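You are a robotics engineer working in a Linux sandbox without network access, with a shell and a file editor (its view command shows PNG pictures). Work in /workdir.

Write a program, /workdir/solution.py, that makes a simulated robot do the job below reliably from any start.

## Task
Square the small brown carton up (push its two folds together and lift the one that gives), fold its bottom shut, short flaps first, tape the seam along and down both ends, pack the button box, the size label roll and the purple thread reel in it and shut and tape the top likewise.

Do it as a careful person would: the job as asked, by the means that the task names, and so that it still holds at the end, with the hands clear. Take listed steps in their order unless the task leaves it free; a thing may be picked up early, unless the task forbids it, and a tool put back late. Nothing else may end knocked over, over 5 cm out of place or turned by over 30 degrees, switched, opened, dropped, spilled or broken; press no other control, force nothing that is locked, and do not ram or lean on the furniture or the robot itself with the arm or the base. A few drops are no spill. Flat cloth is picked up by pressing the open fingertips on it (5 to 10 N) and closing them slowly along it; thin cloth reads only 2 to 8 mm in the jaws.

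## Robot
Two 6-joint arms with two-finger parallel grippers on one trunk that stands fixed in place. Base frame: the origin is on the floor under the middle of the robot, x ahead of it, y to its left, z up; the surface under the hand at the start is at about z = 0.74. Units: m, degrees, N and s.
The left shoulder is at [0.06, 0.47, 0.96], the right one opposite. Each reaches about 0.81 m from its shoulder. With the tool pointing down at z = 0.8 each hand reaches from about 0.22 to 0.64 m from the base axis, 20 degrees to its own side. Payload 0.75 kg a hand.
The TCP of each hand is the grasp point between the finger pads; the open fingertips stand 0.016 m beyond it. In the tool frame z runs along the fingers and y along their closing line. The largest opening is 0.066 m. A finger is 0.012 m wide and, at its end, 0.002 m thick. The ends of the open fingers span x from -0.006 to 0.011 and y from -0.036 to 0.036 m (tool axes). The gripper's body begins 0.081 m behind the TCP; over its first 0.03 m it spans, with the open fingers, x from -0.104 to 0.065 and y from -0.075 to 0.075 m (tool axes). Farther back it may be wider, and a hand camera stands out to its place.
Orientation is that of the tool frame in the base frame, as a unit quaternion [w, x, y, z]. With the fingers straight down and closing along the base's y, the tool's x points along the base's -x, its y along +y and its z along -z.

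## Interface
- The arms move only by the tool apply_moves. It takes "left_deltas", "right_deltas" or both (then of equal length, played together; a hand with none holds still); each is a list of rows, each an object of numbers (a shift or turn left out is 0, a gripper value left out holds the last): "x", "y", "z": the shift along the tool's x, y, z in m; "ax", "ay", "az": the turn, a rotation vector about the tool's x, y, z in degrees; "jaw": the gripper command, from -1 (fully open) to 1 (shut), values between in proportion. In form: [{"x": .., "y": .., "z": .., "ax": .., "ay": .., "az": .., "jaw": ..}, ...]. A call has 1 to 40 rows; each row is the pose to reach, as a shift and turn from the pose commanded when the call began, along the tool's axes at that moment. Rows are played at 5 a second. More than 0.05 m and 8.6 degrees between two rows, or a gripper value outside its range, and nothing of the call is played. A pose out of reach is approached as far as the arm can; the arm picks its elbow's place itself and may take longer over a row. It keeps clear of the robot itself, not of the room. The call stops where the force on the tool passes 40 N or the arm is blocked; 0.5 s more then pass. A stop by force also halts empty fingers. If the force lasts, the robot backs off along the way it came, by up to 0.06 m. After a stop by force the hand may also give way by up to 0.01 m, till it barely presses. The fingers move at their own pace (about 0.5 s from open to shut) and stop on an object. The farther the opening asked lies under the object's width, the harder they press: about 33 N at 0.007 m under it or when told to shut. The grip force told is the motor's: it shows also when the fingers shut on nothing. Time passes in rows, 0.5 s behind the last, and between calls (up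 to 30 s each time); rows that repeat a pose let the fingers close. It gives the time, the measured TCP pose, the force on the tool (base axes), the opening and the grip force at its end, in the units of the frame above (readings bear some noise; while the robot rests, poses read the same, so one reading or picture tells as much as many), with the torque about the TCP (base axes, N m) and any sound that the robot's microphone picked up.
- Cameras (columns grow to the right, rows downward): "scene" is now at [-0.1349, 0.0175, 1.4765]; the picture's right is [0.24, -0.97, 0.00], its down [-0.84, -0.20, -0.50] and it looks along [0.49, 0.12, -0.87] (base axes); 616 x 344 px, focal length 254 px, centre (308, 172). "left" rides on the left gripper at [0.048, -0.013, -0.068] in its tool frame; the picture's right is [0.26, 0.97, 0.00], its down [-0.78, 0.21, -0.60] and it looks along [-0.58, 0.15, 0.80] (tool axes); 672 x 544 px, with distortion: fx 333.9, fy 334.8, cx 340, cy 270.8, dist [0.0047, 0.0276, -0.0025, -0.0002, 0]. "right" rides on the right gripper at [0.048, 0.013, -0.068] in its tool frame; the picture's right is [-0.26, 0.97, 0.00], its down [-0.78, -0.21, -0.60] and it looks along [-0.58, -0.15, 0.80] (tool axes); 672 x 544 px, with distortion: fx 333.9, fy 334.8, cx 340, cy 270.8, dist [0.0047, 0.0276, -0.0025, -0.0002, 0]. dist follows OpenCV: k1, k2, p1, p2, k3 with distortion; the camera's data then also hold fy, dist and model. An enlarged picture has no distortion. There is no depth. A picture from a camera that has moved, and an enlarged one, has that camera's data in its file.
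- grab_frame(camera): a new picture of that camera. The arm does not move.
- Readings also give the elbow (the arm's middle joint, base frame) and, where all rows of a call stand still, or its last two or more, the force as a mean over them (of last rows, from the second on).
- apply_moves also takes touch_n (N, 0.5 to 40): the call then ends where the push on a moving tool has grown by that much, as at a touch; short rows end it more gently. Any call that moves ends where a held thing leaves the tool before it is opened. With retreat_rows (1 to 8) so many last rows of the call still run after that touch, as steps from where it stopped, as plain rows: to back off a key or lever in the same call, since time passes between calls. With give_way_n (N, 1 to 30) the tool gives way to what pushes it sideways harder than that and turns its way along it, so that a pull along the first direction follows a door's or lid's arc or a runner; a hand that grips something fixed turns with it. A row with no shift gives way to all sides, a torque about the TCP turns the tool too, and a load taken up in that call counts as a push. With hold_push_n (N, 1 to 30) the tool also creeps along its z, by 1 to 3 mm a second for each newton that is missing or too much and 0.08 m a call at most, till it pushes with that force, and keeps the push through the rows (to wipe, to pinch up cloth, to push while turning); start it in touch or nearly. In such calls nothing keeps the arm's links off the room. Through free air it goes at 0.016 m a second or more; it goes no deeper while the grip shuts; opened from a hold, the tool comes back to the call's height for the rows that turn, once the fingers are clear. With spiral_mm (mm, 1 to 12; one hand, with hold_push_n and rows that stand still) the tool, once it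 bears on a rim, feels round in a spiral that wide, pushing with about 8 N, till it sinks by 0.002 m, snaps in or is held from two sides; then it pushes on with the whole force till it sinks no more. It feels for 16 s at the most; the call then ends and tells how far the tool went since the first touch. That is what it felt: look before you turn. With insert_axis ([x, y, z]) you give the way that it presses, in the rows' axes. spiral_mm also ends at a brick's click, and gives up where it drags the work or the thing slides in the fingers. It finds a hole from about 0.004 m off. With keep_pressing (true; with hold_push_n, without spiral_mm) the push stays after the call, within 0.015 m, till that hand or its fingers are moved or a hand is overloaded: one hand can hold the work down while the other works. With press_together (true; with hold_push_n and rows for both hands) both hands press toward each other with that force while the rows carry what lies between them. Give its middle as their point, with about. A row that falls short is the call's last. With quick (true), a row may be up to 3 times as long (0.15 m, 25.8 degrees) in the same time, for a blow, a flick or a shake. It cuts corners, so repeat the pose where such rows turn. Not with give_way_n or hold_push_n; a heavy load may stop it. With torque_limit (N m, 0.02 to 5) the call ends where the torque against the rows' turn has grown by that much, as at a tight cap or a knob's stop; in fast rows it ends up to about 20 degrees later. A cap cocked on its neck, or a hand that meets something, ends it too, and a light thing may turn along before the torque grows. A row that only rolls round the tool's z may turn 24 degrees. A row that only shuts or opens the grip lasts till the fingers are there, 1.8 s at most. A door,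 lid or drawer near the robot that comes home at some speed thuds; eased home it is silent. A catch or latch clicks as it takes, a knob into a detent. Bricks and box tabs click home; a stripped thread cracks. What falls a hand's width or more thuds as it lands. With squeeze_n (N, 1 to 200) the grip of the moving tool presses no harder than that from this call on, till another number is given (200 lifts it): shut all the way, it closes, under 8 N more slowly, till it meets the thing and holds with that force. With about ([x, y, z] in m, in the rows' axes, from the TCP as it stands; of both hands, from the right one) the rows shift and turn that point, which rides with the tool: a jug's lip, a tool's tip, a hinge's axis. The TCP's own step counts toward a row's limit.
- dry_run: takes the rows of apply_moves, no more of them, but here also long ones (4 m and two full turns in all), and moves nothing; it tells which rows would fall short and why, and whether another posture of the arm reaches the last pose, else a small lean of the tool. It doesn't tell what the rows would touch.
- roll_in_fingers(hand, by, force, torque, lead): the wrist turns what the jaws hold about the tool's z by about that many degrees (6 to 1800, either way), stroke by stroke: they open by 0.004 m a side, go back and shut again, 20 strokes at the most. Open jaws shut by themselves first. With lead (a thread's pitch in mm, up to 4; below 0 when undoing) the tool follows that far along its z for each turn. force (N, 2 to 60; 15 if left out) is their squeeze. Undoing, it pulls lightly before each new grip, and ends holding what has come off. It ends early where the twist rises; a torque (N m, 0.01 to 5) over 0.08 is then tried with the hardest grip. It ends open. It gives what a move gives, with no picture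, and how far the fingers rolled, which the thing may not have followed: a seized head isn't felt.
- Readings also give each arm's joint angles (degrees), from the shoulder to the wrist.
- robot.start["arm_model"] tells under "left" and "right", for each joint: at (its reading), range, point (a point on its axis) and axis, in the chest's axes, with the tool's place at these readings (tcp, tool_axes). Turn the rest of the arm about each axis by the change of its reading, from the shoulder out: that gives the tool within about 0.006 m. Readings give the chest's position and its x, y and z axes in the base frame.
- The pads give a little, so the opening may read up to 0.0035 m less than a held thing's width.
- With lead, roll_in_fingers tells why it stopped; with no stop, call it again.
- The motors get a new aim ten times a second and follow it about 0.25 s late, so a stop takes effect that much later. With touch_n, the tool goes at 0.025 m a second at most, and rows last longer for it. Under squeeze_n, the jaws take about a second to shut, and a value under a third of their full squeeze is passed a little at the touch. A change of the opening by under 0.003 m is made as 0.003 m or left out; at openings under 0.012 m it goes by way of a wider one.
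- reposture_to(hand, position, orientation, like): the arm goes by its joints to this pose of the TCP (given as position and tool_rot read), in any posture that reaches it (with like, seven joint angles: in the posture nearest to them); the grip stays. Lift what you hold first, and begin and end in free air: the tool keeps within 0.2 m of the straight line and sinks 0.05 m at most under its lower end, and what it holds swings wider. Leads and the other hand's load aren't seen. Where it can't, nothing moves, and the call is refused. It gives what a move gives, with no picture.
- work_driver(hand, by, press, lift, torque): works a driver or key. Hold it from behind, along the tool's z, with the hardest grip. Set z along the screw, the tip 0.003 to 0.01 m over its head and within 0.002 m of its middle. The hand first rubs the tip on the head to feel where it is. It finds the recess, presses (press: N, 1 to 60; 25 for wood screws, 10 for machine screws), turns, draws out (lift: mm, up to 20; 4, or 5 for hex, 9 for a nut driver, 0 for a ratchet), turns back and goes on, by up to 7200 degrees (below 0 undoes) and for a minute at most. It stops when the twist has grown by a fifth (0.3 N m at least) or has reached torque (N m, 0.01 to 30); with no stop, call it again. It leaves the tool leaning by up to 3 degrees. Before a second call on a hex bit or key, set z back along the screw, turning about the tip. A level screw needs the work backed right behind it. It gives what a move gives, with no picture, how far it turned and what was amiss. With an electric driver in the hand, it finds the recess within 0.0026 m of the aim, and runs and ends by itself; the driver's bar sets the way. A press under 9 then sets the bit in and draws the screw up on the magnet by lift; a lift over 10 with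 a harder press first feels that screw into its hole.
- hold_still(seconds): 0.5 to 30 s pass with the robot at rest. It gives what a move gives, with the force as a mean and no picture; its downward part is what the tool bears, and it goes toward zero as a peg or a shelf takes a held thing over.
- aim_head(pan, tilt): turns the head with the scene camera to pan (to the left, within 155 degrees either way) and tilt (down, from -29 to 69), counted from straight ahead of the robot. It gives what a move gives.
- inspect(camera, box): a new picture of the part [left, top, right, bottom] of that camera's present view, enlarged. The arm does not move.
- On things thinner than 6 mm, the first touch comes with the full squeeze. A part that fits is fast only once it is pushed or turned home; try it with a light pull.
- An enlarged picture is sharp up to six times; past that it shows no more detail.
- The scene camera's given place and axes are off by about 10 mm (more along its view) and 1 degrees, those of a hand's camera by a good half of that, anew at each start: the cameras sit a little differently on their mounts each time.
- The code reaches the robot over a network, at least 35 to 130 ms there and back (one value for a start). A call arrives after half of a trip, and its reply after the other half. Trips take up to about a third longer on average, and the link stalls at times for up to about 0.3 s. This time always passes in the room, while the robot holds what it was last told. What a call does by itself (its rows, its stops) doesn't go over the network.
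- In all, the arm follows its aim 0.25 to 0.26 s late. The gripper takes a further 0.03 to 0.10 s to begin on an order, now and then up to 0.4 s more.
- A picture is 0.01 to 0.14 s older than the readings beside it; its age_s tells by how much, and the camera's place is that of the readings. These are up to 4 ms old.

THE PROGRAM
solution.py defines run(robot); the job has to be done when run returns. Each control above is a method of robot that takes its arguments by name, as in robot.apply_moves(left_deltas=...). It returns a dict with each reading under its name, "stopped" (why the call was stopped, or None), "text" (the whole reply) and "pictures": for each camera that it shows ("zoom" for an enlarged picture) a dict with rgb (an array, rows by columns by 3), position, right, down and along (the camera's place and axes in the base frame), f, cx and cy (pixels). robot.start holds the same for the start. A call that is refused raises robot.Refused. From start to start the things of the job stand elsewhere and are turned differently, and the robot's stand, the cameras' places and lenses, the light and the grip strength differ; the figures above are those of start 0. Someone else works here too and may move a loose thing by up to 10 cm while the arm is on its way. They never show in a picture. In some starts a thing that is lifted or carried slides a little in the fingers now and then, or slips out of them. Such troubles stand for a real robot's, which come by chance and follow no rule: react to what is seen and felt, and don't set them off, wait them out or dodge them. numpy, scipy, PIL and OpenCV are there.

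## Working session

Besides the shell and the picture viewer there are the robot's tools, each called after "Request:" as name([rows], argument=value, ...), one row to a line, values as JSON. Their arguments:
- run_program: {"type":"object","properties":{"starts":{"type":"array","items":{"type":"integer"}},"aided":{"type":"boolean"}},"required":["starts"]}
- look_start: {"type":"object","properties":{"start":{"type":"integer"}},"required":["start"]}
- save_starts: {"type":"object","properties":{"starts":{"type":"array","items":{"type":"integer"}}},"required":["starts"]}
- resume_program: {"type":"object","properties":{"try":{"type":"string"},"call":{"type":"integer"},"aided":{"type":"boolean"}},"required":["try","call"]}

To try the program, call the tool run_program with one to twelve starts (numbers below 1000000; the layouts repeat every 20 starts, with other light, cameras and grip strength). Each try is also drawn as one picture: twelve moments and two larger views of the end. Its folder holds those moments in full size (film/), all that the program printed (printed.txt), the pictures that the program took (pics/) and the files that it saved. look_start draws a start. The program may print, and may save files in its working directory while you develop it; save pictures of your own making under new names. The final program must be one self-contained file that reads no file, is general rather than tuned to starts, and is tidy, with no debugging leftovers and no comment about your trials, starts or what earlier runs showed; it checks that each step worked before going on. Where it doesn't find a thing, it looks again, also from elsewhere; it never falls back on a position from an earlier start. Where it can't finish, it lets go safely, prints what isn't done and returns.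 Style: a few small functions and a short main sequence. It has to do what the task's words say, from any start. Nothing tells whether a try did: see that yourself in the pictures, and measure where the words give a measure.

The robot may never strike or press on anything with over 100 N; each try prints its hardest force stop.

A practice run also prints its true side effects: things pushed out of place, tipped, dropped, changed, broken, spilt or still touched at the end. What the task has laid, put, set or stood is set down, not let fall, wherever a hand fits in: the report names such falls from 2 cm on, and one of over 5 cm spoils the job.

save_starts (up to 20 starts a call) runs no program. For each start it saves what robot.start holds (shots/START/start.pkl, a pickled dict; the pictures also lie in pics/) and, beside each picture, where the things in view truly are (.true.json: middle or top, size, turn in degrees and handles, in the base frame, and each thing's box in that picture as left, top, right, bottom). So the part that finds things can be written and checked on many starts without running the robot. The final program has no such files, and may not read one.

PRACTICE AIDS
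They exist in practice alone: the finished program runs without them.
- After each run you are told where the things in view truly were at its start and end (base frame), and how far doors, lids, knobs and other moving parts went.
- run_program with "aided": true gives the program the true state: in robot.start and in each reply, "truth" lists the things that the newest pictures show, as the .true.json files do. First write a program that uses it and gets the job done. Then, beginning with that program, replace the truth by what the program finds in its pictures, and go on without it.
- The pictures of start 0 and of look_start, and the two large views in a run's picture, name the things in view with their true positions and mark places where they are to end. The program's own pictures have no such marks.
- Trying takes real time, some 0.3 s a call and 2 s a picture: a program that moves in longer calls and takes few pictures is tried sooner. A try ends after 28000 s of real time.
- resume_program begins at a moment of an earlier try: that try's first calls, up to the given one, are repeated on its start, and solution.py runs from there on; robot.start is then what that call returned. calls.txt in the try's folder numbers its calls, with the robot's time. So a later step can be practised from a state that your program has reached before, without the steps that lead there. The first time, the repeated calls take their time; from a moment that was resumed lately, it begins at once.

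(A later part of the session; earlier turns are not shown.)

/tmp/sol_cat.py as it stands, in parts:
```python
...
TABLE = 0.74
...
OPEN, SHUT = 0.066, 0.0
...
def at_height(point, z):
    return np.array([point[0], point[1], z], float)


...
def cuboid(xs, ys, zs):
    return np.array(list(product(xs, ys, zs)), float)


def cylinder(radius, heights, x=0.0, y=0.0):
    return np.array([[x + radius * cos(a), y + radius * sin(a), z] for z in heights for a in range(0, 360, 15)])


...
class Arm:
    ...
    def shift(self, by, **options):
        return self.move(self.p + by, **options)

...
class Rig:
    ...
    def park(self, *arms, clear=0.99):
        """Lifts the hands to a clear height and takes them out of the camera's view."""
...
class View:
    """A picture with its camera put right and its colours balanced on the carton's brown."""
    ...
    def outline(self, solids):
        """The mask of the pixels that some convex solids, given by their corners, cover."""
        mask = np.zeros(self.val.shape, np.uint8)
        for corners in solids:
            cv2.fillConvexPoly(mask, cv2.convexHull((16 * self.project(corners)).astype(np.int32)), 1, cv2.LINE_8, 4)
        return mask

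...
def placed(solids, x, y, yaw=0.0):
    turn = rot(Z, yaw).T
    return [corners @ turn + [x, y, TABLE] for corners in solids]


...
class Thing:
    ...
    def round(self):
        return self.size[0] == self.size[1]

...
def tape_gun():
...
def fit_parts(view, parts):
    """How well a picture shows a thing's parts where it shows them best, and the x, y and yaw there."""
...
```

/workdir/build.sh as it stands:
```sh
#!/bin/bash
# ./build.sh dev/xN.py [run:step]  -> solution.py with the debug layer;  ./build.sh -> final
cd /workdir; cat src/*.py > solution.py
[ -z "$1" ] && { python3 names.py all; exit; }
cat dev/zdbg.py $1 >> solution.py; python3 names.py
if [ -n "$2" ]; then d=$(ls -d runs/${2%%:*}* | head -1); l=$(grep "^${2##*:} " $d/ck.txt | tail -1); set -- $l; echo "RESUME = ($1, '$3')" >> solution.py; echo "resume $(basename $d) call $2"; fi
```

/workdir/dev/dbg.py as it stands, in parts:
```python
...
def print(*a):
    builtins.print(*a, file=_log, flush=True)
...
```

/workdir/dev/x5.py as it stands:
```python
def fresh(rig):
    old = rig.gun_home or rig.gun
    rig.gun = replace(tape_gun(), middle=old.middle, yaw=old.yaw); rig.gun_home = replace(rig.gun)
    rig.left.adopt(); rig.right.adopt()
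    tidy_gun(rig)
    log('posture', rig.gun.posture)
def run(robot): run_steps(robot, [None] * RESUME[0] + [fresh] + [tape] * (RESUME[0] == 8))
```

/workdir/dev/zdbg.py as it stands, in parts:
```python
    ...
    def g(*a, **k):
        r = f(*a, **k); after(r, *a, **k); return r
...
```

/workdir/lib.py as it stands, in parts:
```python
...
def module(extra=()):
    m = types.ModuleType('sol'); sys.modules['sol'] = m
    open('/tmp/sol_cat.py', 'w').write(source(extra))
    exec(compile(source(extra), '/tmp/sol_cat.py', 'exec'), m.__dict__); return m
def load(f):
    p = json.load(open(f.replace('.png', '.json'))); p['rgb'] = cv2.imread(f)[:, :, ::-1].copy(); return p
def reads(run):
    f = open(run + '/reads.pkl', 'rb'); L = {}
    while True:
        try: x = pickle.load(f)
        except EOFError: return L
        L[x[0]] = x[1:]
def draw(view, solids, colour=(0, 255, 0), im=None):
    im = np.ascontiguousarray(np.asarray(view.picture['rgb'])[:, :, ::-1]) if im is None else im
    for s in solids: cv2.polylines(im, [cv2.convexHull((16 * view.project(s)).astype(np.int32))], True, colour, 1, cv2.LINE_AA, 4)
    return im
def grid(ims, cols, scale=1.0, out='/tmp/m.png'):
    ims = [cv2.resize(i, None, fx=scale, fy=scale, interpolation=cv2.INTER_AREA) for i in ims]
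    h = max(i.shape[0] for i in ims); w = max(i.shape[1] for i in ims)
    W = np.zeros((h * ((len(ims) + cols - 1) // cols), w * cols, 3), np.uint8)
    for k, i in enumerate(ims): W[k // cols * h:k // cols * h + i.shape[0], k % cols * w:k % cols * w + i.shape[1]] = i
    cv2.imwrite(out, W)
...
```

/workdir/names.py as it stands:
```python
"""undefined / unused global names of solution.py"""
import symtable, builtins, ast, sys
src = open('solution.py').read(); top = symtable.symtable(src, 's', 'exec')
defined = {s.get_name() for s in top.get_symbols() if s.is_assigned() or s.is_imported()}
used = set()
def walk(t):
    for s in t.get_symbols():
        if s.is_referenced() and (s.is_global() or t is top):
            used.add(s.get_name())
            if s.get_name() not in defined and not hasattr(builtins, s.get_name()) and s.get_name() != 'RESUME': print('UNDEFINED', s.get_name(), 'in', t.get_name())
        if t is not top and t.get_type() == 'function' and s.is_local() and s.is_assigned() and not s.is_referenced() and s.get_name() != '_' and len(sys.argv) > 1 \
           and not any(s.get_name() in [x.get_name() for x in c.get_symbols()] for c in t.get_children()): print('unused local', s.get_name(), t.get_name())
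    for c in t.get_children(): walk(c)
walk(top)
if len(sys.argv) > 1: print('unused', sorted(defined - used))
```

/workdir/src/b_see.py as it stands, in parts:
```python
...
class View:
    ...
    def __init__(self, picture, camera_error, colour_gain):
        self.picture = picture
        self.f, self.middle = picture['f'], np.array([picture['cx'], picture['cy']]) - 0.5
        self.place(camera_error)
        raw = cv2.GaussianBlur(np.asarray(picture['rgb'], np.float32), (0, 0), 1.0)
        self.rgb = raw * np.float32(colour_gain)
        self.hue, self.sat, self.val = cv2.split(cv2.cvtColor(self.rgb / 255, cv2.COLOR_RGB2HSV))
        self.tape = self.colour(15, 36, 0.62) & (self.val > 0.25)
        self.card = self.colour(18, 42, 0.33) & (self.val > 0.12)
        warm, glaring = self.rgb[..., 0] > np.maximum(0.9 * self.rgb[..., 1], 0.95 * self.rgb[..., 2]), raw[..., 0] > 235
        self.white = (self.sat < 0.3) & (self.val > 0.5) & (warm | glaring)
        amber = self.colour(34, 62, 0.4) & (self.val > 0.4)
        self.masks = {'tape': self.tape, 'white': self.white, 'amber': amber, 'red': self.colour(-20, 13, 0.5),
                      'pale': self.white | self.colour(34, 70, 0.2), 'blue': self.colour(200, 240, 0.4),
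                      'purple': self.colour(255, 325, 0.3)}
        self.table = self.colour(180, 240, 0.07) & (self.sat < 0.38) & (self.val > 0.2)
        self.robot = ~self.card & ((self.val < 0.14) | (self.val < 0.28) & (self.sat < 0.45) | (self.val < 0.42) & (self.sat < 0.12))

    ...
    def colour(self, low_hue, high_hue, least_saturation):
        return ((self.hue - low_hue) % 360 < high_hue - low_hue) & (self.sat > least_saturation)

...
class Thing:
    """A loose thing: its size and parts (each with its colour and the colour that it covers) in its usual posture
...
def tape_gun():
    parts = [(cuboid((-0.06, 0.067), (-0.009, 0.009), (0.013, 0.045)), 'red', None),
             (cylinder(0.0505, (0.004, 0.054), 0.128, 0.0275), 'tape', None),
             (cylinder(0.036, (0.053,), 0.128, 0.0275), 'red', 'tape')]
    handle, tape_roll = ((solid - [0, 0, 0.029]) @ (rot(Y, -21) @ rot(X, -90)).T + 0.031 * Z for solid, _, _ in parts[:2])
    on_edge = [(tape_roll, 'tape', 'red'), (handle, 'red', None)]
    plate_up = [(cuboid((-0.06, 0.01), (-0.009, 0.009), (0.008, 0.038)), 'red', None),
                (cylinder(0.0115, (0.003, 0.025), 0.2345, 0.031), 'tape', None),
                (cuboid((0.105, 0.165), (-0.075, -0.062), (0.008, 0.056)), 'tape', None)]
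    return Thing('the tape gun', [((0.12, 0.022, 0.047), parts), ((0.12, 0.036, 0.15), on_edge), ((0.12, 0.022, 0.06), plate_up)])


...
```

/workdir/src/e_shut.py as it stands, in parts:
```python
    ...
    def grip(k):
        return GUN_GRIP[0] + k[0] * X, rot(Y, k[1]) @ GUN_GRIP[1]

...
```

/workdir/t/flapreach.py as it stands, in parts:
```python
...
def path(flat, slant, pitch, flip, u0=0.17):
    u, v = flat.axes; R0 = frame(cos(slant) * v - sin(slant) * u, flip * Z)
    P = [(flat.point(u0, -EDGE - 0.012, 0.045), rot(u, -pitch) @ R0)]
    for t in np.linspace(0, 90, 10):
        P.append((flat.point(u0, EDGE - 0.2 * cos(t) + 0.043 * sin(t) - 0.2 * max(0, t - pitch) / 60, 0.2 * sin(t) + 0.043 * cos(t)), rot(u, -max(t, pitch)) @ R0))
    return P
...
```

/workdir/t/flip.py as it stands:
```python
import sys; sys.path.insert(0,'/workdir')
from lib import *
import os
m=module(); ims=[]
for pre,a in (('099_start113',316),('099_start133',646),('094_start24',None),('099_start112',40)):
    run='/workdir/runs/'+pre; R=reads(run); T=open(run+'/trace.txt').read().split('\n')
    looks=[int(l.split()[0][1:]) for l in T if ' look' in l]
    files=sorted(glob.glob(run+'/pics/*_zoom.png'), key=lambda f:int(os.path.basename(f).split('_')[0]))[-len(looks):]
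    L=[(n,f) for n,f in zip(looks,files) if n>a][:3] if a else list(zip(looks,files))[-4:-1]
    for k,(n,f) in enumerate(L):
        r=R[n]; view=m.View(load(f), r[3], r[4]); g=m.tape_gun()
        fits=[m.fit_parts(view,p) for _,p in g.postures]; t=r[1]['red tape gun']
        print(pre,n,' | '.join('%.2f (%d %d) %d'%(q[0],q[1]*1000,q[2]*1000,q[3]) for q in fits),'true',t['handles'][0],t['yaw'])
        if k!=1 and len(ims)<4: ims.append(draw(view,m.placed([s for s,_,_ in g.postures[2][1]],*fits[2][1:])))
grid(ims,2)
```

```bash
cd /workdir && cat src/a_arm.py
```

```text
"""Squares up a flat carton, tapes its bottom, packs three things in it and tapes it shut.

All poses are those of the fingertips, in the base frame: (position, tool axes, jaw opening).
The scene camera and the arms' joint offsets are calibrated against each other at the start.
"""
from contextlib import contextmanager, suppress
from dataclasses import dataclass, replace
from itertools import cycle, product

import cv2
import numpy as np
from scipy.optimize import least_squares, minimize
from scipy.spatial.transform import Rotation

X, Y, Z = np.eye(3)
TABLE = 0.74
DECK_EDGE, DECK_TOP = 0.176, 0.845
OPEN, SHUT = 0.066, 0.0
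TCP_TO_TIP = 0.016


class Failed(Exception):
    """A step that could not be done."""


class Dropped(Failed):
    """What a hand was to carry has been missed or has slipped out of it."""


# ---------------------------------------------------------------- geometry

def sin(degrees):
    return np.sin(np.radians(degrees))


def cos(degrees):
    return np.cos(np.radians(degrees))


def norm(vector):
    return float(np.linalg.norm(vector))


def unit(vector):
    return np.asarray(vector, float) / norm(vector)


def heading(yaw):
    return np.array([cos(yaw), sin(yaw), 0.0])


def yaw_of(vector):
    return float(np.degrees(np.arctan2(vector[1], vector[0])))


def wrap(angle, period=360):
    return (angle + period / 2) % period - period / 2


def at_height(point, z):
    return np.array([point[0], point[1], z], float)


def rot(axis, degrees):
    return Rotation.from_rotvec(unit(axis) * np.radians(degrees)).as_matrix()


def turn_between(first, second):
    """The rotation vector, in degrees and in the axes of the first, that leads to the second."""
    return np.degrees(Rotation.from_matrix(first.T @ second).as_rotvec())


def frame(fingers, closing):
    """Tool axes with the fingers along a direction and the closing line as near to another as can be."""
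    z = unit(fingers)
    y = unit(closing - z * (z @ closing))
    return np.column_stack([np.cross(y, z), y, z])


def aim(yaw, pitch):
    """Tool axes with the fingers toward yaw, pitched down, the closing line level and the big camera on top."""
    return frame(cos(pitch) * heading(yaw) - sin(pitch) * Z, heading(yaw + 90))


def cuboid(xs, ys, zs):
    return np.array(list(product(xs, ys, zs)), float)


def cylinder(radius, heights, x=0.0, y=0.0):
    return np.array([[x + radius * cos(a), y + radius * sin(a), z] for z in heights for a in range(0, 360, 15)])


# points on the open fingers, their rail, the small camera and the big one
HAND_HULL = np.vstack([*(cuboid(np.linspace(-1, 1, 3) * (0.005 + 0.4 * d), (-0.036 - d / 3, 0.036 + d / 3), (-d,)) for d in (0, 0.02, 0.04)),
                       cuboid((-0.028, 0.028), np.linspace(-0.075, 0.075, 7), (-0.097, -0.116)),
                       cuboid((0.065,), (-0.028, 0, 0.028), (-0.084, -0.116)),
                       cuboid((-0.11, -0.07), (-0.035, 0, 0.035), (-0.116, -0.156))])


# ---------------------------------------------------------------- arms

class Arm:
    """One arm: its kinematics, the pose that it is meant to have and the pose that it was last sent."""
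    UPPER, FORE, HAND, KINK, REACH = 0.30594, 0.3, 0.21575, 11.25, 0.602
    LIMITS = np.array([[-175, 175], [-104, 100], [2, 178], [-175, 175], [8, 126], [-175, 175]], float)
    FRICTION = np.array([0.18, 0.62, 0.4, 0.2, 0.15, 0.22])
    DROOP = np.array([0, 0.5, 0, 0, 0, 0])
    ELBOW_FLEX = 3.5

    def __init__(self, rig, name):
        self.rig, self.name = rig, name
        self.side = 1 if name == 'left' else -1
        self.shoulder = np.array([0.06, 0.47 * self.side, 0.96])
        self.offsets = np.zeros(6)
        self.hull, self.carrying, self.jaw = HAND_HULL, False, OPEN
        self.adopt()

    def links(self, q):
        """The level direction of the arm's plane, and the forearm's axes."""
        out = heading(-self.side * q[0])
        fore, across = sin(q[1] + q[2]) * out + cos(q[1] + q[2]) * Z, np.cross(Z, out)
        return out, np.column_stack([np.cross(across, fore), across, fore])

    def forward(self, q):
        out, fore = self.links(q)
        wrist = [-self.side * q[3], q[4], -self.side * q[5]]
        axes = fore @ Rotation.from_euler('ZYZ', wrist, degrees=True).as_matrix()
        elbow = self.shoulder + self.UPPER * (sin(q[1] + self.KINK) * out + cos(q[1] + self.KINK) * Z)
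        return elbow + self.FORE * fore[:, 2] + self.HAND * axes[:, 2], axes

    def stretch(self, p, R):
        """The way from the shoulder to the wrist, its angle from upright, and how much farther the arm would reach."""
        d = p - self.HAND * R[:, 2] - self.shoulder
        slope = np.degrees(np.arccos(d[2] / norm(d)))
        return d, slope, min(self.REACH, (self.UPPER + self.FORE) * cos(max(0, slope - 81))) - norm(d)

    def inverse(self, p, R, near=None):
        """Joint angles for a pose, or for the nearest one in reach; without near, the wrist is not flipped."""
        d, slope, spare = self.stretch(p, R)
        span = norm(d) + min(0, spare)
        upper, fore = (np.degrees(np.arccos((a * a + span * span - b * b) / (2 * a * span)))
                       for a, b in ((self.UPPER, self.FORE), (self.FORE, self.UPPER)))
        arm = [-self.side * yaw_of(d), slope - upper - self.KINK, upper + fore + self.KINK]
        M = self.links(arm)[1].T @ R
        q = np.array([*arm, -self.side * yaw_of(M[:, 2]), np.degrees(np.arccos(np.clip(M[2, 2], -1, 1))),
                      -self.side * yaw_of(M[2] * [-1, 1, 0])])
        if near is None:
            return q
        flipped = q * [1, 1, 1, 1, -1, 1] + [0, 0, 0, 180, 0, 180]
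        return near + min((wrap(k - near) for k in (q, flipped)), key=norm)

    def error(self, q):
        """By how much the true joint angles exceed their readings."""
        out, fore = self.links(q)
        lever = out @ (self.FORE * fore[:, 2] + self.HAND * self.forward(q)[1][:, 2])
        return self.offsets + [0, 0, self.ELBOW_FLEX * (lever - 0.36), 0, 0, 0]

    def margin(self, poses):
        """How easily a path is followed: the least room, in degrees or mm, to a joint limit or to full stretch."""
        q = np.degrees(np.unwrap(np.radians([self.inverse(p, R) for p, R, *_ in poses]), axis=0))
        spare = min(self.stretch(p, R)[2] for p, R, *_ in poses)
        return min((q - self.LIMITS[:, 0]).min(), (self.LIMITS[:, 1] - q).min(), 1000 * spare)

    def lowest(self, p, R):
        return p[2] + (self.hull @ R[2]).min()

    def deck_room(self, p, R):
        """How far the hand keeps off the robot's deck, as the robot itself reckons it."""
        q = self.inverse(p, R)
        p, R = self.forward(q - self.error(q))
        corners = p + self.hull @ R.T
        return np.maximum(corners[:, 0] - DECK_EDGE, corners[:, 2] - DECK_TOP).min()

    def reading(self, name):
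        return self.rig.last[f'{self.name}_{name}']

    def read_joints(self):
        w, x, y, z = self.reading('tool_rot')
        R = Rotation.from_quat([x, y, z, w]).as_matrix()
        coarse = np.delete(self.reading('joint angles'), 2)
        return self.inverse(np.array(self.reading('position')) + TCP_TO_TIP * R[:, 2], R, coarse)

    def measured(self):
        """The pose that the hand truly has."""
        q = self.read_joints()
        return self.forward(q + self.error(q))

    def where(self, point=(0, 0, 0)):
        p, R = self.measured()
        return p + R @ point

    def raw(self, q):
        """The TCP pose that the motors read at these motor angles."""
        p, R = self.forward(q)
        return p - TCP_TO_TIP * R[:, 2], R

    def adopt(self):
        """Takes the measured pose as the one meant, as the robot does after a stop."""
        q = self.read_joints()
        self.q, self.sent = q + self.error(q), self.raw(q)
        self.p, self.R = self.forward(self.q)
        self.bias, self.sliding, self.in_step = np.zeros(3), np.zeros(6), False

    def command(self, p, R, jaw):
        """Makes a pose the one meant and gives what to send for it, allowing for offsets, droop and friction."""
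        q = self.inverse(p + self.bias, R, self.q)
        self.sliding = np.clip(self.sliding + (q - self.q) / 0.08, -1, 1)
        self.p, self.R, self.jaw, self.q = p, R, jaw, q
        motor = q - self.error(q) - self.DROOP + self.FRICTION * self.sliding
        motor[2] = max(motor[2], 18.0)
        return self.raw(motor)

    def row(self, start, pose, jaw):
        values = (*(start[1].T @ (pose[0] - start[0])), *turn_between(start[1], pose[1]), 1 - 2 * jaw / OPEN)
        return dict(zip(('x', 'y', 'z', 'ax', 'ay', 'az', 'jaw'), map(float, values)))

    def move(self, p=None, R=None, jaw=None, **options):
        return self.rig.move({self: [(p, R, jaw)]}, **options)

    def shift(self, by, **options):
        return self.move(self.p + by, **options)

    def follow(self, path, **options):
        return self.rig.move({self: path}, **options)

    def creep(self, points):
        """Goes through points that lie close together, correcting its aim at each."""
        for p in points:
            self.move(p, step=0.003)
            self.bias = self.bias + 0.8 * (self.p - self.where())

    def feel(self):
        """Lowers the hand bit by bit till it sinks no more, and gives that height."""
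        heights = []
        for step in [0.007] + 24 * [0.0035]:
            self.shift(-step * Z, step=0.004)
            heights.append(self.where()[2])
            if len(heights) > 2 and heights[-3] - heights[-1] < 0.0015:
                self.move(at_height(self.p, heights[-1]))
                return heights[-1]
        raise Failed('nothing was felt under the hand')

    def lower(self, p):
        """Goes down to a point or till it meets something; the joints' friction may feel the same, but not three times."""
        for _ in range(3):
            if self.move(p, step=0.005, touch_n=15):
                return

    def grip(self, jaw):
        """Sets the opening, slowly."""
        self.hull, self.carrying = HAND_HULL, False
        for _ in range(3):
            width = min(self.reading('width'), OPEN)
            steps = max(1, int(abs(jaw - width) / 0.005))
            if self.follow([(None, None, float(w)) for w in np.linspace(width, jaw, steps + 1)[1:].clip(0, OPEN)]):
                return

    def take(self, least_width):
        """Shuts the fingers on something that is to be carried."""
        self.grip(SHUT)
        self.carrying = True
        if self.reading('width') < least_width:
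            raise Dropped('the fingers shut on nothing')


def fill_in(arm, path):
    """The way points of a path, behind the arm's present pose, with what is left out kept from before."""
    poses = [(arm.p, arm.R, arm.jaw)]
    for point in path:
        point = tuple(point) + (None,) * (3 - len(point))
        poses.append(tuple(old if new is None else new for new, old in zip(point, poses[-1])))
    return poses


def subdivide(paths, step, turn):
    """Cuts the arms' paths alike into rows that shift and turn no more than step and turn."""
    full = {arm: fill_in(arm, path) for arm, path in paths.items()}
    rows = {arm: [] for arm in paths}
    for k in range(len(next(iter(paths.values())))):
        legs = {arm: (poses[k + 1][0] - poses[k][0], turn_between(poses[k][1], poses[k + 1][1])) for arm, poses in full.items()}
        count = int(max(max(norm(d) / step, norm(r) / turn) for d, r in legs.values()) + 0.999) or 1
        for arm, (d, r) in legs.items():
            (p, R, _), jaw = full[arm][k], full[arm][k + 1][2]
            rows[arm] += [(p + d * t, R @ Rotation.from_rotvec(np.radians(r) * t).as_matrix(), jaw)
                          for t in np.arange(1, count + 1) / count]
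    return rows


class Rig:
    """The robot: both arms, the scene camera and what was heard."""
    PARK = {'left': np.array([0.27, 0.36, 1.06]), 'right': np.array([0.27, -0.54, 1.06])}

    def __init__(self, robot):
        self.robot, self.last, self.heard = robot, robot.start, ''
        self.left, self.right = Arm(self, 'left'), Arm(self, 'right')
        self.camera_error, self.colour_gain, self.scene = np.zeros(6), np.ones(3), robot.start['pictures']['scene']
        self.carton = self.gun = self.gun_home = self.grip = self.aside = self.goods = self.spot = self.back = None

    def call(self, name, **arguments):
        reply = getattr(self.robot, name)(**arguments)
        if 'left_position' in reply:
            self.last = reply
        self.heard += str(reply.get('heard') or '')
        return reply

    def wait(self, seconds):
        self.call('hold_still', seconds=seconds)

    def move(self, paths, step=0.03, turn=5.5, **options):
        """Plays {arm: [pose, ...]} for one arm or both together; tells whether it ran to its end."""
        rows = subdivide(paths, step, turn)
        for first in range(0, len(next(iter(rows.values()))), 28):
            deltas = {}
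            for arm, poses in rows.items():
                start = arm.sent
                deltas[f'{arm.name}_deltas'] = []
                for p, R, jaw in poses[first:first + 28]:
                    arm.sent = arm.command(p, R, jaw)
                    deltas[f'{arm.name}_deltas'].append(arm.row(start, arm.sent, jaw))
            reply = self.call('apply_moves', **deltas, **options)
            if reply['stopped'] or 'out of reach' in reply['text']:
                for arm in rows:
                    arm.adopt()
                if 'held thing' in str(reply['stopped']) and any(arm.carrying for arm in rows):
                    raise Dropped('something slipped out of the fingers')
                return False
        return True

    def settle(self, *arms, point=(0, 0, 0), within=0.0015):
        """Corrects the aim of hands in free air till they stand where they are meant to."""
        for _ in range(4):
            misses = {arm: arm.p + arm.R @ point - arm.where(point) for arm in arms}
            misses = {arm: miss for arm, miss in misses.items() if norm(miss) > within}
            if not misses:
                return
            for arm, miss in misses.items():
                arm.bias = arm.bias + 0.8 * miss * min(1, 0.015 / norm(miss))
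            self.move({arm: [()] for arm in misses})

    def travel(self, goals):
        """Goes by the joints to {arm: pose} through free air, no lower than the lower end."""
        ends = {arm: arm.inverse(*goal[:2]) for arm, goal in goals.items()}
        count = 1 + int(max(np.abs(q - arm.q).max() for arm, q in ends.items()) / 4)
        paths = {}
        for arm, q in ends.items():
            poses = [arm.forward(k) for k in np.linspace(arm.q, q, count + 1)]
            floor = min(arm.lowest(*poses[0]), arm.lowest(*poses[-1]))
            paths[arm] = [(p + max(0, floor - arm.lowest(p, R)) * Z, R, *goals[arm][2:]) for p, R in poses[1:]]
            arm.bias = np.zeros(3)
        if not self.move(paths):
            raise Failed('an arm was held up on its way')

    def park(self, *arms, clear=0.99):
        """Lifts the hands to a clear height and takes them out of the camera's view."""
        self.move({arm: [(arm.p + max(0, min(0.14, clear - arm.lowest(arm.p, arm.R))) * Z,)] for arm in arms})
        self.travel({arm: (self.PARK[arm.name], aim(-40 * arm.side, 75)) for arm in arms})
        for arm in arms:
            if not arm.in_step:
                x, y, z, w = map(float, Rotation.from_matrix(arm.sent[1]).as_quat())
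                self.call('reposture_to', hand=arm.name, position=arm.sent[0].tolist(), orientation=[w, x, y, z],
                          like=np.insert(arm.q, 2, 0).tolist())
                arm.in_step = True

    def withdraw(self):
        """Lets go of whatever is held and parks the hands."""
        for arm in (self.right, self.left):
            if arm.carrying:
                arm.grip(OPEN)
            if norm(arm.p - self.PARK[arm.name]) > 0.02:
                self.park(arm)

    @contextmanager
    def attempt(self):
        """A piece of work that is given up where its thing slips away; the hands are parked after it."""
        with suppress(Dropped):
            yield
        self.withdraw()

    def turn_head(self, pan):
        """Turns the head, and with it the camera's error."""
        self.call('aim_head', pan=pan, tilt=52)
        pictures = self.scene, self.call('grab_frame', camera='scene')['pictures']['scene']
        before, after = (np.array([picture[k] for k in ('right', 'down', 'along')]) for picture in pictures)
        self.scene, self.camera_error = pictures[1], (self.camera_error.reshape(2, 3) @ before.T @ after).ravel()

    def overview(self, pan):
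        self.turn_head(pan)
        return self.look(at_height(0.56 * heading(pan) - 0.1 * X, TABLE), 0.5)

    def look(self, point, half_width):
        """An enlarged picture of the scene round a point."""
        whole = View(self.scene, self.camera_error, self.colour_gain)
        half = whole.f * half_width / norm(point - whole.origin) * np.array([1, 0.56])
        middle = np.clip(whole.project(point), half, whole.val.shape[::-1] - half)
        box = [int(k) for k in (*(middle - half), *(middle + half))]
        return View(self.call('inspect', camera='scene', box=box)['pictures']['zoom'], self.camera_error, self.colour_gain)
```

```bash
cd /workdir && python3 - <<'E'
import re
s=open('src/b_see.py').read()
old=s[s.index("    plate_up = [(cuboid((-0.06, 0.01)"):s.index("    return Thing('the tape gun'")]
new='''    plate = np.array([[0.05, 0.024], [0.05, -0.028], [0.158, -0.022], [0.232, 0.03], [0.228, 0.038], [0.147, 0.032]])
    plate_up = [(cuboid((-0.06, 0.01), (-0.009, 0.009), (0.008, 0.038)), 'red', None),
                (cylinder(0.0505, (0.006, 0.056), 0.128, -0.0275), 'tape', None),
                (np.insert(plate, 2, 0.061, axis=1), 'grey', 'tape')]
'''
s=s.replace(old,new)
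s=s.replace("""                      'purple': self.colour(255, 325, 0.3)}""","""                      'purple': self.colour(255, 325, 0.3), 'grey': self.sat < 0.3}""")
open('src/b_see.py','w').write(s)
t=open('t/flip.py').read()
t=t.replace("(('099_start113',316),('099_start133',646),","(('099_start113',316),('100_start113',316),('099_start133',646),").replace("[:3] if a","[:6] if a").replace("if k!=1 and len(ims)<4","if k in (0,3) and len(ims)<6")
open('t/flip.py','w').write(t)
E
python3 t/flip.py
```

```text
099_start113 317 0.00 (0 0) 0 | 0.20 (479 -470) 161 | 0.00 (445 -505) 220 true [0.488, -0.594, 0.761] 137.0
099_start113 320 0.20 (503 -583) 117 | 0.17 (480 -466) 163 | 0.61 (489 -582) 136 true [0.488, -0.594, 0.761] 137.0
099_start113 323 0.00 (542 -525) 149 | 0.14 (490 -472) 164 | 0.58 (493 -589) 137 true [0.488, -0.594, 0.761] 137.0
099_start113 326 0.00 (506 114) 188 | 0.00 (0 0) 0 | 0.00 (517 70) 276 true [0.488, -0.594, 0.761] 137.0
099_start133 647 0.00 (0 0) 0 | 0.13 (499 -505) 169 | 0.00 (0 0) 0 true [0.516, -0.638, 0.761] 141.0
099_start133 650 0.20 (530 -626) 122 | 0.13 (501 -508) 168 | 0.63 (514 -624) 142 true [0.516, -0.638, 0.761] 141.0
099_start133 653 0.20 (529 -628) 122 | 0.12 (503 -509) 169 | 0.62 (512 -625) 142 true [0.516, -0.638, 0.761] 141.0
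099_start133 656 0.00 (537 119) 189 | 0.00 (765 1) 203 | 0.00 (500 101) 279 true [0.516, -0.638, 0.761] 141.0
094_start24 578 0.00 (0 0) 0 | 0.00 (0 0) 0 | 0.00 (0 0) 0 true [0.58, -0.491, 0.772] 150.0
094_start24 581 0.00 (738 159) 373 | 0.70 (593 -483) 153 | 0.42 (604 -502) 172 true [0.58, -0.491, 0.772] 150.0
094_start24 584 0.00 (611 -493) 149 | 0.75 (591 -485) 151 | 0.24 (594 -465) 117 true [0.58, -0.491, 0.772] 150.0
099_start112 41 0.90 (381 -583) 4 | 0.61 (373 -583) 25 | 0.13 (432 -596) -12 true [0.371, -0.583, 0.769] 5.0
099_start112 42 0.00 (0 0) 0 | 0.00 (0 0) 0 | 0.00 (439 -517) 156 true [0.371, -0.583, 0.769] 5.0
099_start112 43 0.92 (381 -584) 5 | 0.06 (359 -606) 308 | 0.00 (442 -526) 152 true [0.371, -0.583, 0.769] 5.0
099_start112 44 0.00 (0 0) 0 | 0.00 (0 0) 0 | 0.00 (0 0) 0 true [0.371, -0.583, 0.769] 5.0
099_start112 45 0.00 (648 131) 190 | 0.00 (0 0) 0 | 0.00 (556 109) 284 true [0.371, -0.583, 0.769] 5.0
099_start112 46 0.00 (0 0) 0 | 0.00 (0 0) 0 | 0.00 (522 85) 208 true [0.371, -0.583, 0.769] 5.0
```

```bash
cd /workdir && grep -n look runs/100_start113/trace.txt | head -20; sed -i "s/('100_start113',316)/('100_start113',1)/; s/\[:6\] if a/[:8] if a/" t/flip.py; python3 t/flip.py | grep 100_
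```

```text
1:#272 t737 look396<locate847 || (313 -214 854) y-31 t90 z(806 902) babof=53 fbof=45 lbof=88 lw=87 rbof=89
4:#275 t739 look396<overview388
5:#276 t739 look396<locate853
19:#290 t772 look396<locate847
22:#293 t774 look396<overview388
25:#296 t777 look396<overview388
28:#299 t780 look396<overview388
100_start113 272 0.00 (0 0) 0 | 0.20 (481 -470) 161 | 0.27 (468 -485) 175 true [0.488, -0.594, 0.761] 137.0
100_start113 275 0.20 (503 -583) 117 | 0.17 (481 -469) 162 | 0.60 (488 -581) 137 true [0.488, -0.594, 0.761] 137.0
100_start113 276 0.23 (503 -582) 116 | 0.10 (484 -637) 206 | 0.62 (488 -581) 136 true [0.488, -0.594, 0.761] 137.0
100_start113 290 0.00 (552 -632) 196 | 0.24 (485 -654) 119 | 0.19 (486 -642) 99 true [0.318, -0.598, 0.761] 13.0
100_start113 293 0.00 (507 112) 205 | 0.00 (666 -589) 146 | 0.18 (486 -613) 100 true [0.318, -0.598, 0.761] 13.0
100_start113 296 0.00 (492 -637) 193 | 0.21 (487 -654) 121 | 0.55 (329 -589) 9 true [0.318, -0.598, 0.761] 13.0
100_start113 299 0.00 (521 119) 190 | 0.00 (759 3) 208 | 0.00 (517 69) 276 true [0.318, -0.598, 0.761] 13.0
```

View /tmp/m.png

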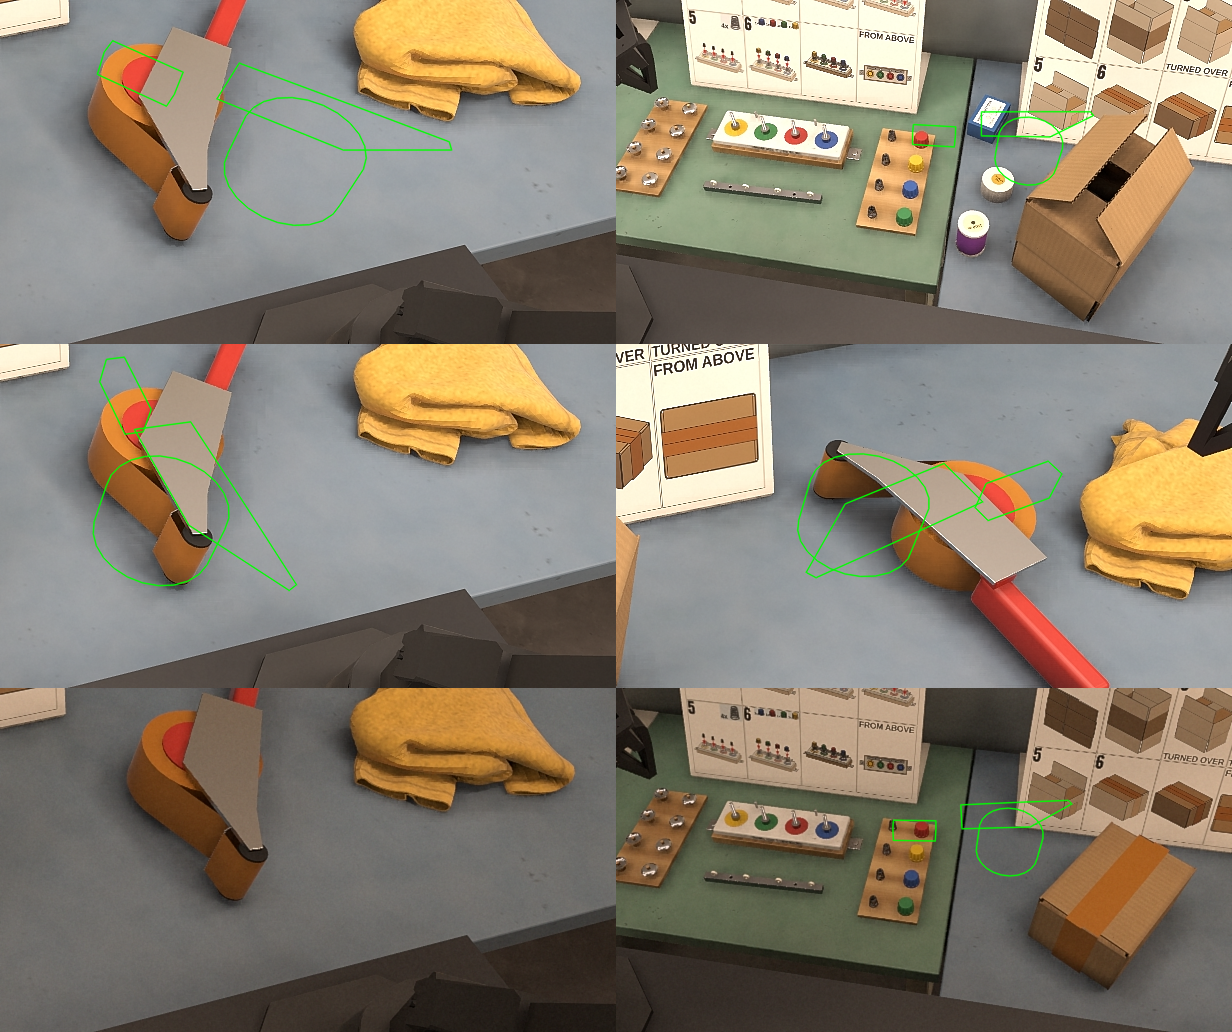

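```bash
cd /workdir && cat > t/flip2.py <<'E'
import sys; sys.path.insert(0,'/workdir')
from lib import *
import os
m=module(); ims=[]
for pre,ns in (('099_start113',(320,323)),('100_start113',(276,293,296)),('099_start133',(650,))):
    run='/workdir/runs/'+pre; R=reads(run); T=open(run+'/trace.txt').read().split('\n')
    looks=[int(l.split()[0][1:]) for l in T if ' look' in l]
    files=sorted(glob.glob(run+'/pics/*_zoom.png'), key=lambda f:int(os.path.basename(f).split('_')[0]))[-len(looks):]
    for n,f in zip(looks,files):
        if n not in ns: continue
        r=R[n]; view=m.View(load(f), r[3], r[4]); g=m.tape_gun(); parts=g.postures[2][1]
        fit=m.fit_parts(view,parts); solids=m.placed([s for s,_,_ in parts],*fit[1:])
        masks=[view.outline([s])>0 for s in solids]
        covered=sum((k for k,p in zip(masks,parts) if p[2]),0*masks[0])>0
        shown=[k if p[2] else k&~covered for k,p in zip(masks,parts)]
        print(pre,n,np.round(fit,3),[round(float((k&view.masks[p[1]]).sum()/max(1,k.sum())),2) for k,p in zip(shown,parts)])
        ims.append(draw(view,solids))
grid(ims,2)
E
python3 t/flip2.py
```

```text
099_start113 320 [  0.607   0.49   -0.583 136.92 ] [0.97, 0.61, 0.98]
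099_start113 323 [  0.582   0.494  -0.589 137.497] [0.85, 0.58, 0.96]
100_start113 276 [  0.619   0.489  -0.581 136.93 ] [0.99, 0.62, 0.97]
100_start113 293 [  0.177   0.486  -0.614 100.308] [0.18, 0.18, 0.91]
100_start113 296 [ 0.553  0.33  -0.59   9.384] [0.85, 0.55, 1.0]
099_start133 650 [  0.63    0.515  -0.624 142.399] [0.89, 0.63, 0.99]
```

View /tmp/m.png

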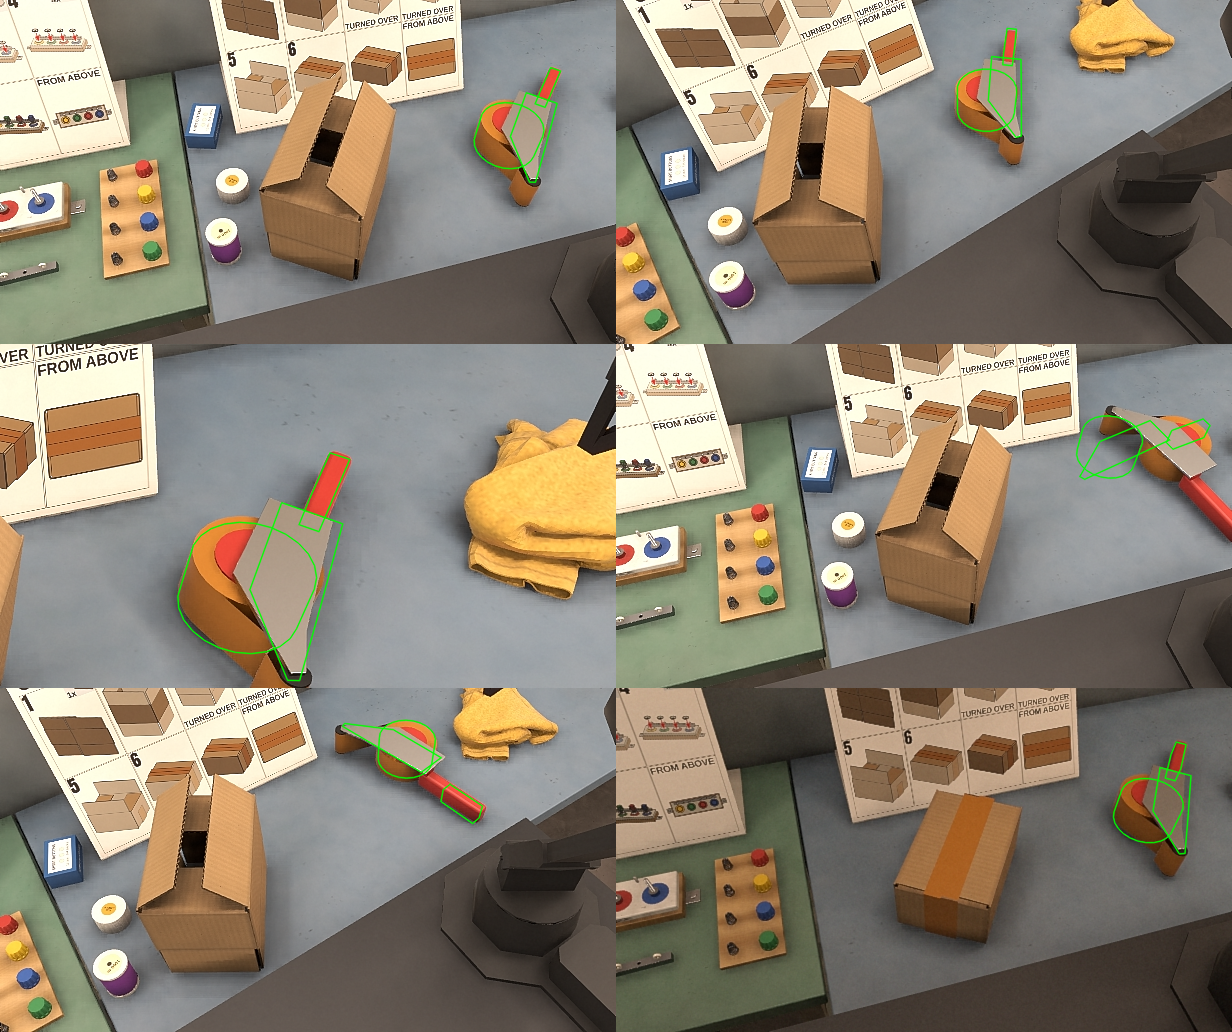

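```bash
cd /workdir && python3 - <<'E'
s=open('src/b_see.py').read()
old=s[s.index("        amber = self.colour(34, 62"):s.index("        self.table = self.colour")]
new='''        amber, red = self.colour(34, 62, 0.4) & (self.val > 0.4), self.colour(-20, 13, 0.5)
        self.masks = {'tape': self.tape, 'red': red, 'tape or red': self.tape | red, 'white': self.white, 'amber': amber,
                      'pale': self.white | self.colour(34, 70, 0.2), 'blue': self.colour(200, 240, 0.4),
                      'purple': self.colour(255, 325, 0.3), 'grey': self.sat < 0.3}
'''
s=s.replace(old,new)
s=s.replace("(cylinder(0.0505, (0.006, 0.056), 0.128, -0.0275), 'tape', None)","(cylinder(0.0505, (0.006, 0.056), 0.128, -0.0275), 'tape or red', None)")
s=s.replace("(np.insert(plate, 2, 0.061, axis=1), 'grey', 'tape')","(np.insert(plate, 2, 0.061, axis=1), 'grey', 'tape or red')")
open('src/b_see.py','w').write(s)
E
python3 t/flip2.py; python3 t/flip.py | awk '$2!=""' | cut -c1-150 | grep -v "0.00 (.*0.00 (.*0.00 ("
```

```text
099_start113 320 [  0.691   0.486  -0.58  137.42 ] [0.97, 0.69, 0.98]
099_start113 323 [  0.684   0.494  -0.589 137.497] [0.85, 0.68, 0.96]
100_start113 276 [  0.73    0.488  -0.58  136.93 ] [0.99, 0.73, 0.97]
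100_start113 293 [  0.177   0.486  -0.614 100.308] [0.18, 0.18, 0.91]
100_start113 296 [ 0.678  0.327 -0.59  10.384] [0.85, 0.68, 0.98]
099_start133 650 [  0.721   0.515  -0.624 142.399] [0.89, 0.72, 0.99]
099_start113 317 0.00 (0 0) 0 | 0.20 (479 -470) 161 | 0.00 (445 -505) 220 true [0.488, -0.594, 0.761] 137.0
099_start113 320 0.20 (503 -583) 117 | 0.17 (480 -466) 163 | 0.69 (486 -580) 137 true [0.488, -0.594, 0.761] 137.0
099_start113 323 0.00 (542 -525) 149 | 0.14 (490 -472) 164 | 0.68 (493 -589) 137 true [0.488, -0.594, 0.761] 137.0
100_start113 272 0.00 (0 0) 0 | 0.20 (481 -470) 161 | 0.27 (468 -485) 175 true [0.488, -0.594, 0.761] 137.0
100_start113 275 0.20 (503 -583) 117 | 0.17 (481 -469) 162 | 0.69 (486 -580) 137 true [0.488, -0.594, 0.761] 137.0
100_start113 276 0.23 (503 -582) 116 | 0.10 (484 -637) 206 | 0.73 (487 -580) 136 true [0.488, -0.594, 0.761] 137.0
100_start113 290 0.00 (552 -632) 196 | 0.24 (485 -654) 119 | 0.19 (486 -642) 99 true [0.318, -0.598, 0.761] 13.0
100_start113 293 0.00 (507 112) 205 | 0.00 (666 -589) 146 | 0.18 (486 -613) 100 true [0.318, -0.598, 0.761] 13.0
100_start113 296 0.00 (492 -637) 193 | 0.21 (487 -654) 121 | 0.68 (326 -589) 10 true [0.318, -0.598, 0.761] 13.0
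099_start133 647 0.00 (0 0) 0 | 0.13 (499 -505) 169 | 0.00 (0 0) 0 true [0.516, -0.638, 0.761] 141.0
099_start133 650 0.20 (530 -626) 122 | 0.13 (501 -508) 168 | 0.72 (514 -624) 142 true [0.516, -0.638, 0.761] 141.0
099_start133 653 0.20 (529 -628) 122 | 0.12 (503 -509) 169 | 0.71 (512 -625) 142 true [0.516, -0.638, 0.761] 141.0
094_start24 581 0.00 (738 159) 373 | 0.70 (593 -483) 153 | 0.33 (564 -488) 172 true [0.58, -0.491, 0.772] 150.0
094_start24 584 0.00 (611 -493) 149 | 0.75 (591 -485) 151 | 0.24 (594 -465) 117 true [0.58, -0.491, 0.772] 150.0
099_start112 41 0.90 (381 -583) 4 | 0.61 (373 -583) 25 | 0.25 (422 -591) -10 true [0.371, -0.583, 0.769] 5.0
099_start112 43 0.92 (381 -584) 5 | 0.06 (359 -606) 308 | 0.00 (444 -518) 156 true [0.371, -0.583, 0.769] 5.0
```

```bash
cd /workdir && cat t/ident4.py; timeout 550 python3 t/ident4.py 098 2>&1 | tail -20
```

```text
"""true and false scores of each thing in all locate pictures"""
import sys; sys.path.insert(0,'/workdir')
from lib import *
import os
from multiprocessing import Pool
m=module()
N={'the thread reel': 'purple thread reel', 'the label roll': 'size label roll', 'the button box': 'button box', 'the tape gun': 'red tape gun'}
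src=open('/tmp/sol_cat.py').read(); a=src.index('def fit_parts'); b=src.index('def find_thing')
body=src[a:b]; k=body.index('    return max(((agreement'); g=dict(vars(m))
def ring(view,solids):
    i=view.outline(solids); return 1-view.table[cv2.dilate(i,np.ones((13,13)))>i].mean()
g['ring']=ring
exec(body[:k]+'    return [(agreement(k), *k, ring(view, placed(solids, *k))) for k in fits if stands_out(view, placed(solids, *k))]\n',g); cands=g['fit_parts']
def job(run):
    R=reads(run); T=open(run+'/trace.txt').read().split('\n')
    looks=[(int(l.split()[0][1:]),l.split()[2]) for l in T if ' look' in l]
    files=sorted(glob.glob(run+'/pics/*_zoom.png'), key=lambda f:int(os.path.basename(f).split('_')[0]))[-len(looks):]
    L=[(n,f) for (n,w),f in zip(looks,files) if n>30 and ('locate' in w or 'overview' in w)][:10]
    out=[]
    for n,f in L:
        if n>100: continue
        r=R[n]; view=m.View(load(f), r[3], r[4]); truth=R[n][1]
        for th in (m.tape_gun(), m.button_box(), m.reel(), m.label_roll()):
            t=truth.get(N[th.name])
            if not t: continue
            c=np.array(t['handles'][0] if 'handles' in t else t['centre'])
            C=cands(view, th.parts)
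            inside=view.holds(c+m.cuboid((-.07,.07),(-.07,.07),(0,)))
            good=max([k[0] for k in C if np.hypot(*(np.array(k[1:3])-c[:2]))<0.03],default=0) if inside else None
            bad=max([k for k in C if np.hypot(*(np.array(k[1:3])-c[:2]))>0.06],default=(0,0,0))
            out.append((th.name,good,bad,os.path.basename(run),n,max([k[4] for k in C if np.hypot(*(np.array(k[1:3])-c[:2]))<0.015 and k[0]>0.45],default=0),min([k[4] for k in C if np.hypot(*(np.array(k[1:3])-c[:2]))>0.06 and k[0]>0.3],default=1)))
    return out
runs=[r for pre in sys.argv[1:] for r in sorted(glob.glob('/workdir/runs/%s*'%pre)) if os.path.exists(r+'/trace.txt')]
with Pool(4) as p: O=sum(p.map(job,runs),[])
for name in N:
    G=sorted((round(o[1],2),o[3][:3]+o[3][9:],o[4]) for o in O if o[0]==name and o[1] is not None); B=sorted(((round(o[2][0],2),int(o[2][1]*1000),int(o[2][2]*1000),o[3][:3]+o[3][9:],o[4]) for o in O if o[0]==name),reverse=True)
    f=lambda L:' '.join('/'.join(map(str,x)) for x in L)
    print(name,len(G),'median',G[len(G)//2][0],'low',f(G[:4]),'\n   false',f(B[:4]))
    print('   ring true max',np.round(sorted(o[5] for o in O if o[0]==name)[-4:],2),'false min',np.round(sorted(o[6] for o in O if o[0]==name)[:4],2))
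the thread reel 49 median 0.88 low 0.8/098101/52 0.81/098101/41 0.81/098113/41 0.82/098100/53 
   false 0/0/0/098113/52 0/0/0/098113/49 0/0/0/098113/46 0/0/0/098113/45
   ring true max [0.58 0.61 0.62 0.64] false min [1 1 1 1]
the label roll 47 median 0.69 low 0.56/098113/41 0.56/098113/52 0.61/098107/42 0.62/098100/53 
   false 0.07/415/-230/098103/49 0.04/448/-638/098101/41 0.02/449/-648/098110/42 0.02/448/-626/098103/41
   ring true max [0.47 0.47 0.47 0.47] false min [1 1 1 1]
the button box 43 median 0.78 low 0.62/098113/52 0.67/098101/52 0.67/098113/41 0.68/098101/41 
   false 0/0/0/098113/52 0/0/0/098113/49 0/0/0/098113/46 0/0/0/098113/45
   ring true max [0.44 0.46 0.58 0.6 ] false min [1 1 1 1]
the tape gun 35 median 0.9 low 0.82/098106/41 0.85/098101/49 0.86/098101/41 0.86/098103/49 
   false 0.17/627/-485/098108/41 0.17/590/-369/098102/50 0.17/578/-485/098101/49 0.17/561/-312/098107/50
   ring true max [0.49 0.51 0.52 0.53] false min [1 1 1 1]
```

```bash
cd /workdir && python3 - <<'E'
s=open('src/e_shut.py').read()
s=s.replace("""        arm.grip(OPEN)
        arm.shift(-0.06 * arm.R[:, 2], step=0.012)
        rig.park(arm)
""","""        arm.grip(OPEN)
        gun.middle = at_height(arm.p, TABLE)
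        arm.shift(-0.06 * arm.R[:, 2], step=0.012)
        rig.park(arm)
""")
open('src/e_shut.py','w').write(s)
E
./build.sh dev/x5.py 099_start113:8
```

```text
resume 099_start113 call 271
```

Request:
resume_program(try="099_start113", call=316, aided=true)

```text
start 113: the program ran to its end; ended at 1657 s after 386 calls; force stops 0; side effects: none; picture: runs/101_start113/film.png
truly, at the start (base frame, m): small brown carton middle [0.361, -0.241, 0.742], turned -73.0 degrees; button box middle [0.572, 0.003, 0.756], turned -18.0 degrees; small brown carton inside top [0.321, -0.253, 0.808], turned -73.0 degrees; size label roll middle [0.294, -0.04, 0.755], turned -21.0 degrees; purple thread reel middle [0.391, -0.043, 0.769], turned -178.0 degrees; green thumb knob middle [0.349, 0.11, 0.757], turned -90.0 degrees; blue thumb knob middle [0.401, 0.11, 0.757], turned -90.0 degrees; small brown carton back wall middle [0.4, -0.365, 0.75], turned to 178.0 degrees (shut 90.0, open 0.0); tension spring middle [0.349, 0.16, 0.757], turned -90.0 degrees; small brown carton left wall middle [0.353, -0.212, 0.748], turned to 2.0 degrees (shut 90.0, open 0.0); small brown carton back top flap middle [0.478, -0.341, 0.75], turned to 0.0 degrees (shut 90.0, open 0.0); small brown carton back bottom flap middle [0.322, -0.389, 0.75], turned to 0.0 degrees (shut 90.0, open 0.0); yellow thumb knob middle [0.453, 0.11, 0.757], turned -90.0 degrees; small brown carton left bottom flap middle [0.279, -0.235, 0.748], turned to 0.0 degrees (shut 90.0, open 0.0); small brown carton left top flap middle [0.427, -0.189, 0.748], turned to 0.0 degrees (shut 90.0, open 0.0); spring peg board middle [0.427, 0.135, 0.747], turned -90.0 degrees
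truly, at the end (base frame, m): small brown carton middle [0.34, -0.234, 0.854], turned -30.0 degrees; button box middle [0.572, 0.003, 0.756], turned -18.0 degrees; small brown carton inside top [0.373, -0.176, 0.896], turned -30.0 degrees; size label roll middle [0.434, -0.023, 0.755], turned 50.0 degrees; purple thread reel middle [0.328, 0.006, 0.769], turned 115.0 degrees; eyelet bar middle [0.362, 0.34, 0.75], turned -88.0 degrees; red tape gun middle [0.407, -0.567, 0.769], turned 10.0 degrees; tension spring middle [0.349, 0.16, 0.757], turned -90.0 degrees; small brown carton front bottom flap middle [0.356, -0.205, 0.902], turned to 90.3 degrees (shut 90.0, open 0.0); tension spring middle [0.401, 0.16, 0.757], turned -90.0 degrees; disc peg board middle [0.427, 0.545, 0.753], turned -90.0 degrees; green thumb knob middle [0.349, 0.11, 0.757], turned -90.0 degrees; small brown carton right bottom flap middle [0.432, -0.209, 0.898], turned to 90.0 degrees (shut 90.0, open 0.0); tension spring middle [0.453, 0.16, 0.757], turned -90.0 degrees; blue thumb knob middle [0.401, 0.11, 0.757], turned -90.0 degrees; spring peg board middle [0.427, 0.135, 0.747], turned -90.0 degrees
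truly, parts that move: small brown carton back wall turns from 90 (shut) to 0 (open) degrees: 178 at the start, 93 to 178 on the way, 93 at the end; small brown carton left wall turns from 90 (shut) to 0 (open) degrees: 2 at the start, 2 to 87 on the way, 87 at the end; small brown carton back top flap turns from 90 (shut) to 0 (open) degrees: 0 at the start, -1.4 to 3.4 on the way, 1 at the end; small brown carton back bottom flap turns from 90 (shut) to 0 (open) degrees: 0 at the start, 0 to 90.4 on the way, 90.4 at the end; small brown carton left bottom flap turns from 90 (shut) to 0 (open) degrees: 0 at the start, 0 to 90.2 on the way, 90 at the end; small brown carton left top flap turns from 90 (shut) to 0 (open) degrees: 0 at the start, 0 to 0 on the way, 0 at the end; small brown carton front bottom flap turns from 90 (shut) to 0 (open) degrees: 45.4 at the start, 45.4 to 90.4 on the way, 90.3 at the end; small brown carton right bottom flap turns from 90 (shut) to 0 (open) degrees: 89.2 at the start, 89.2 to 90 on the way, 90 at the end
```

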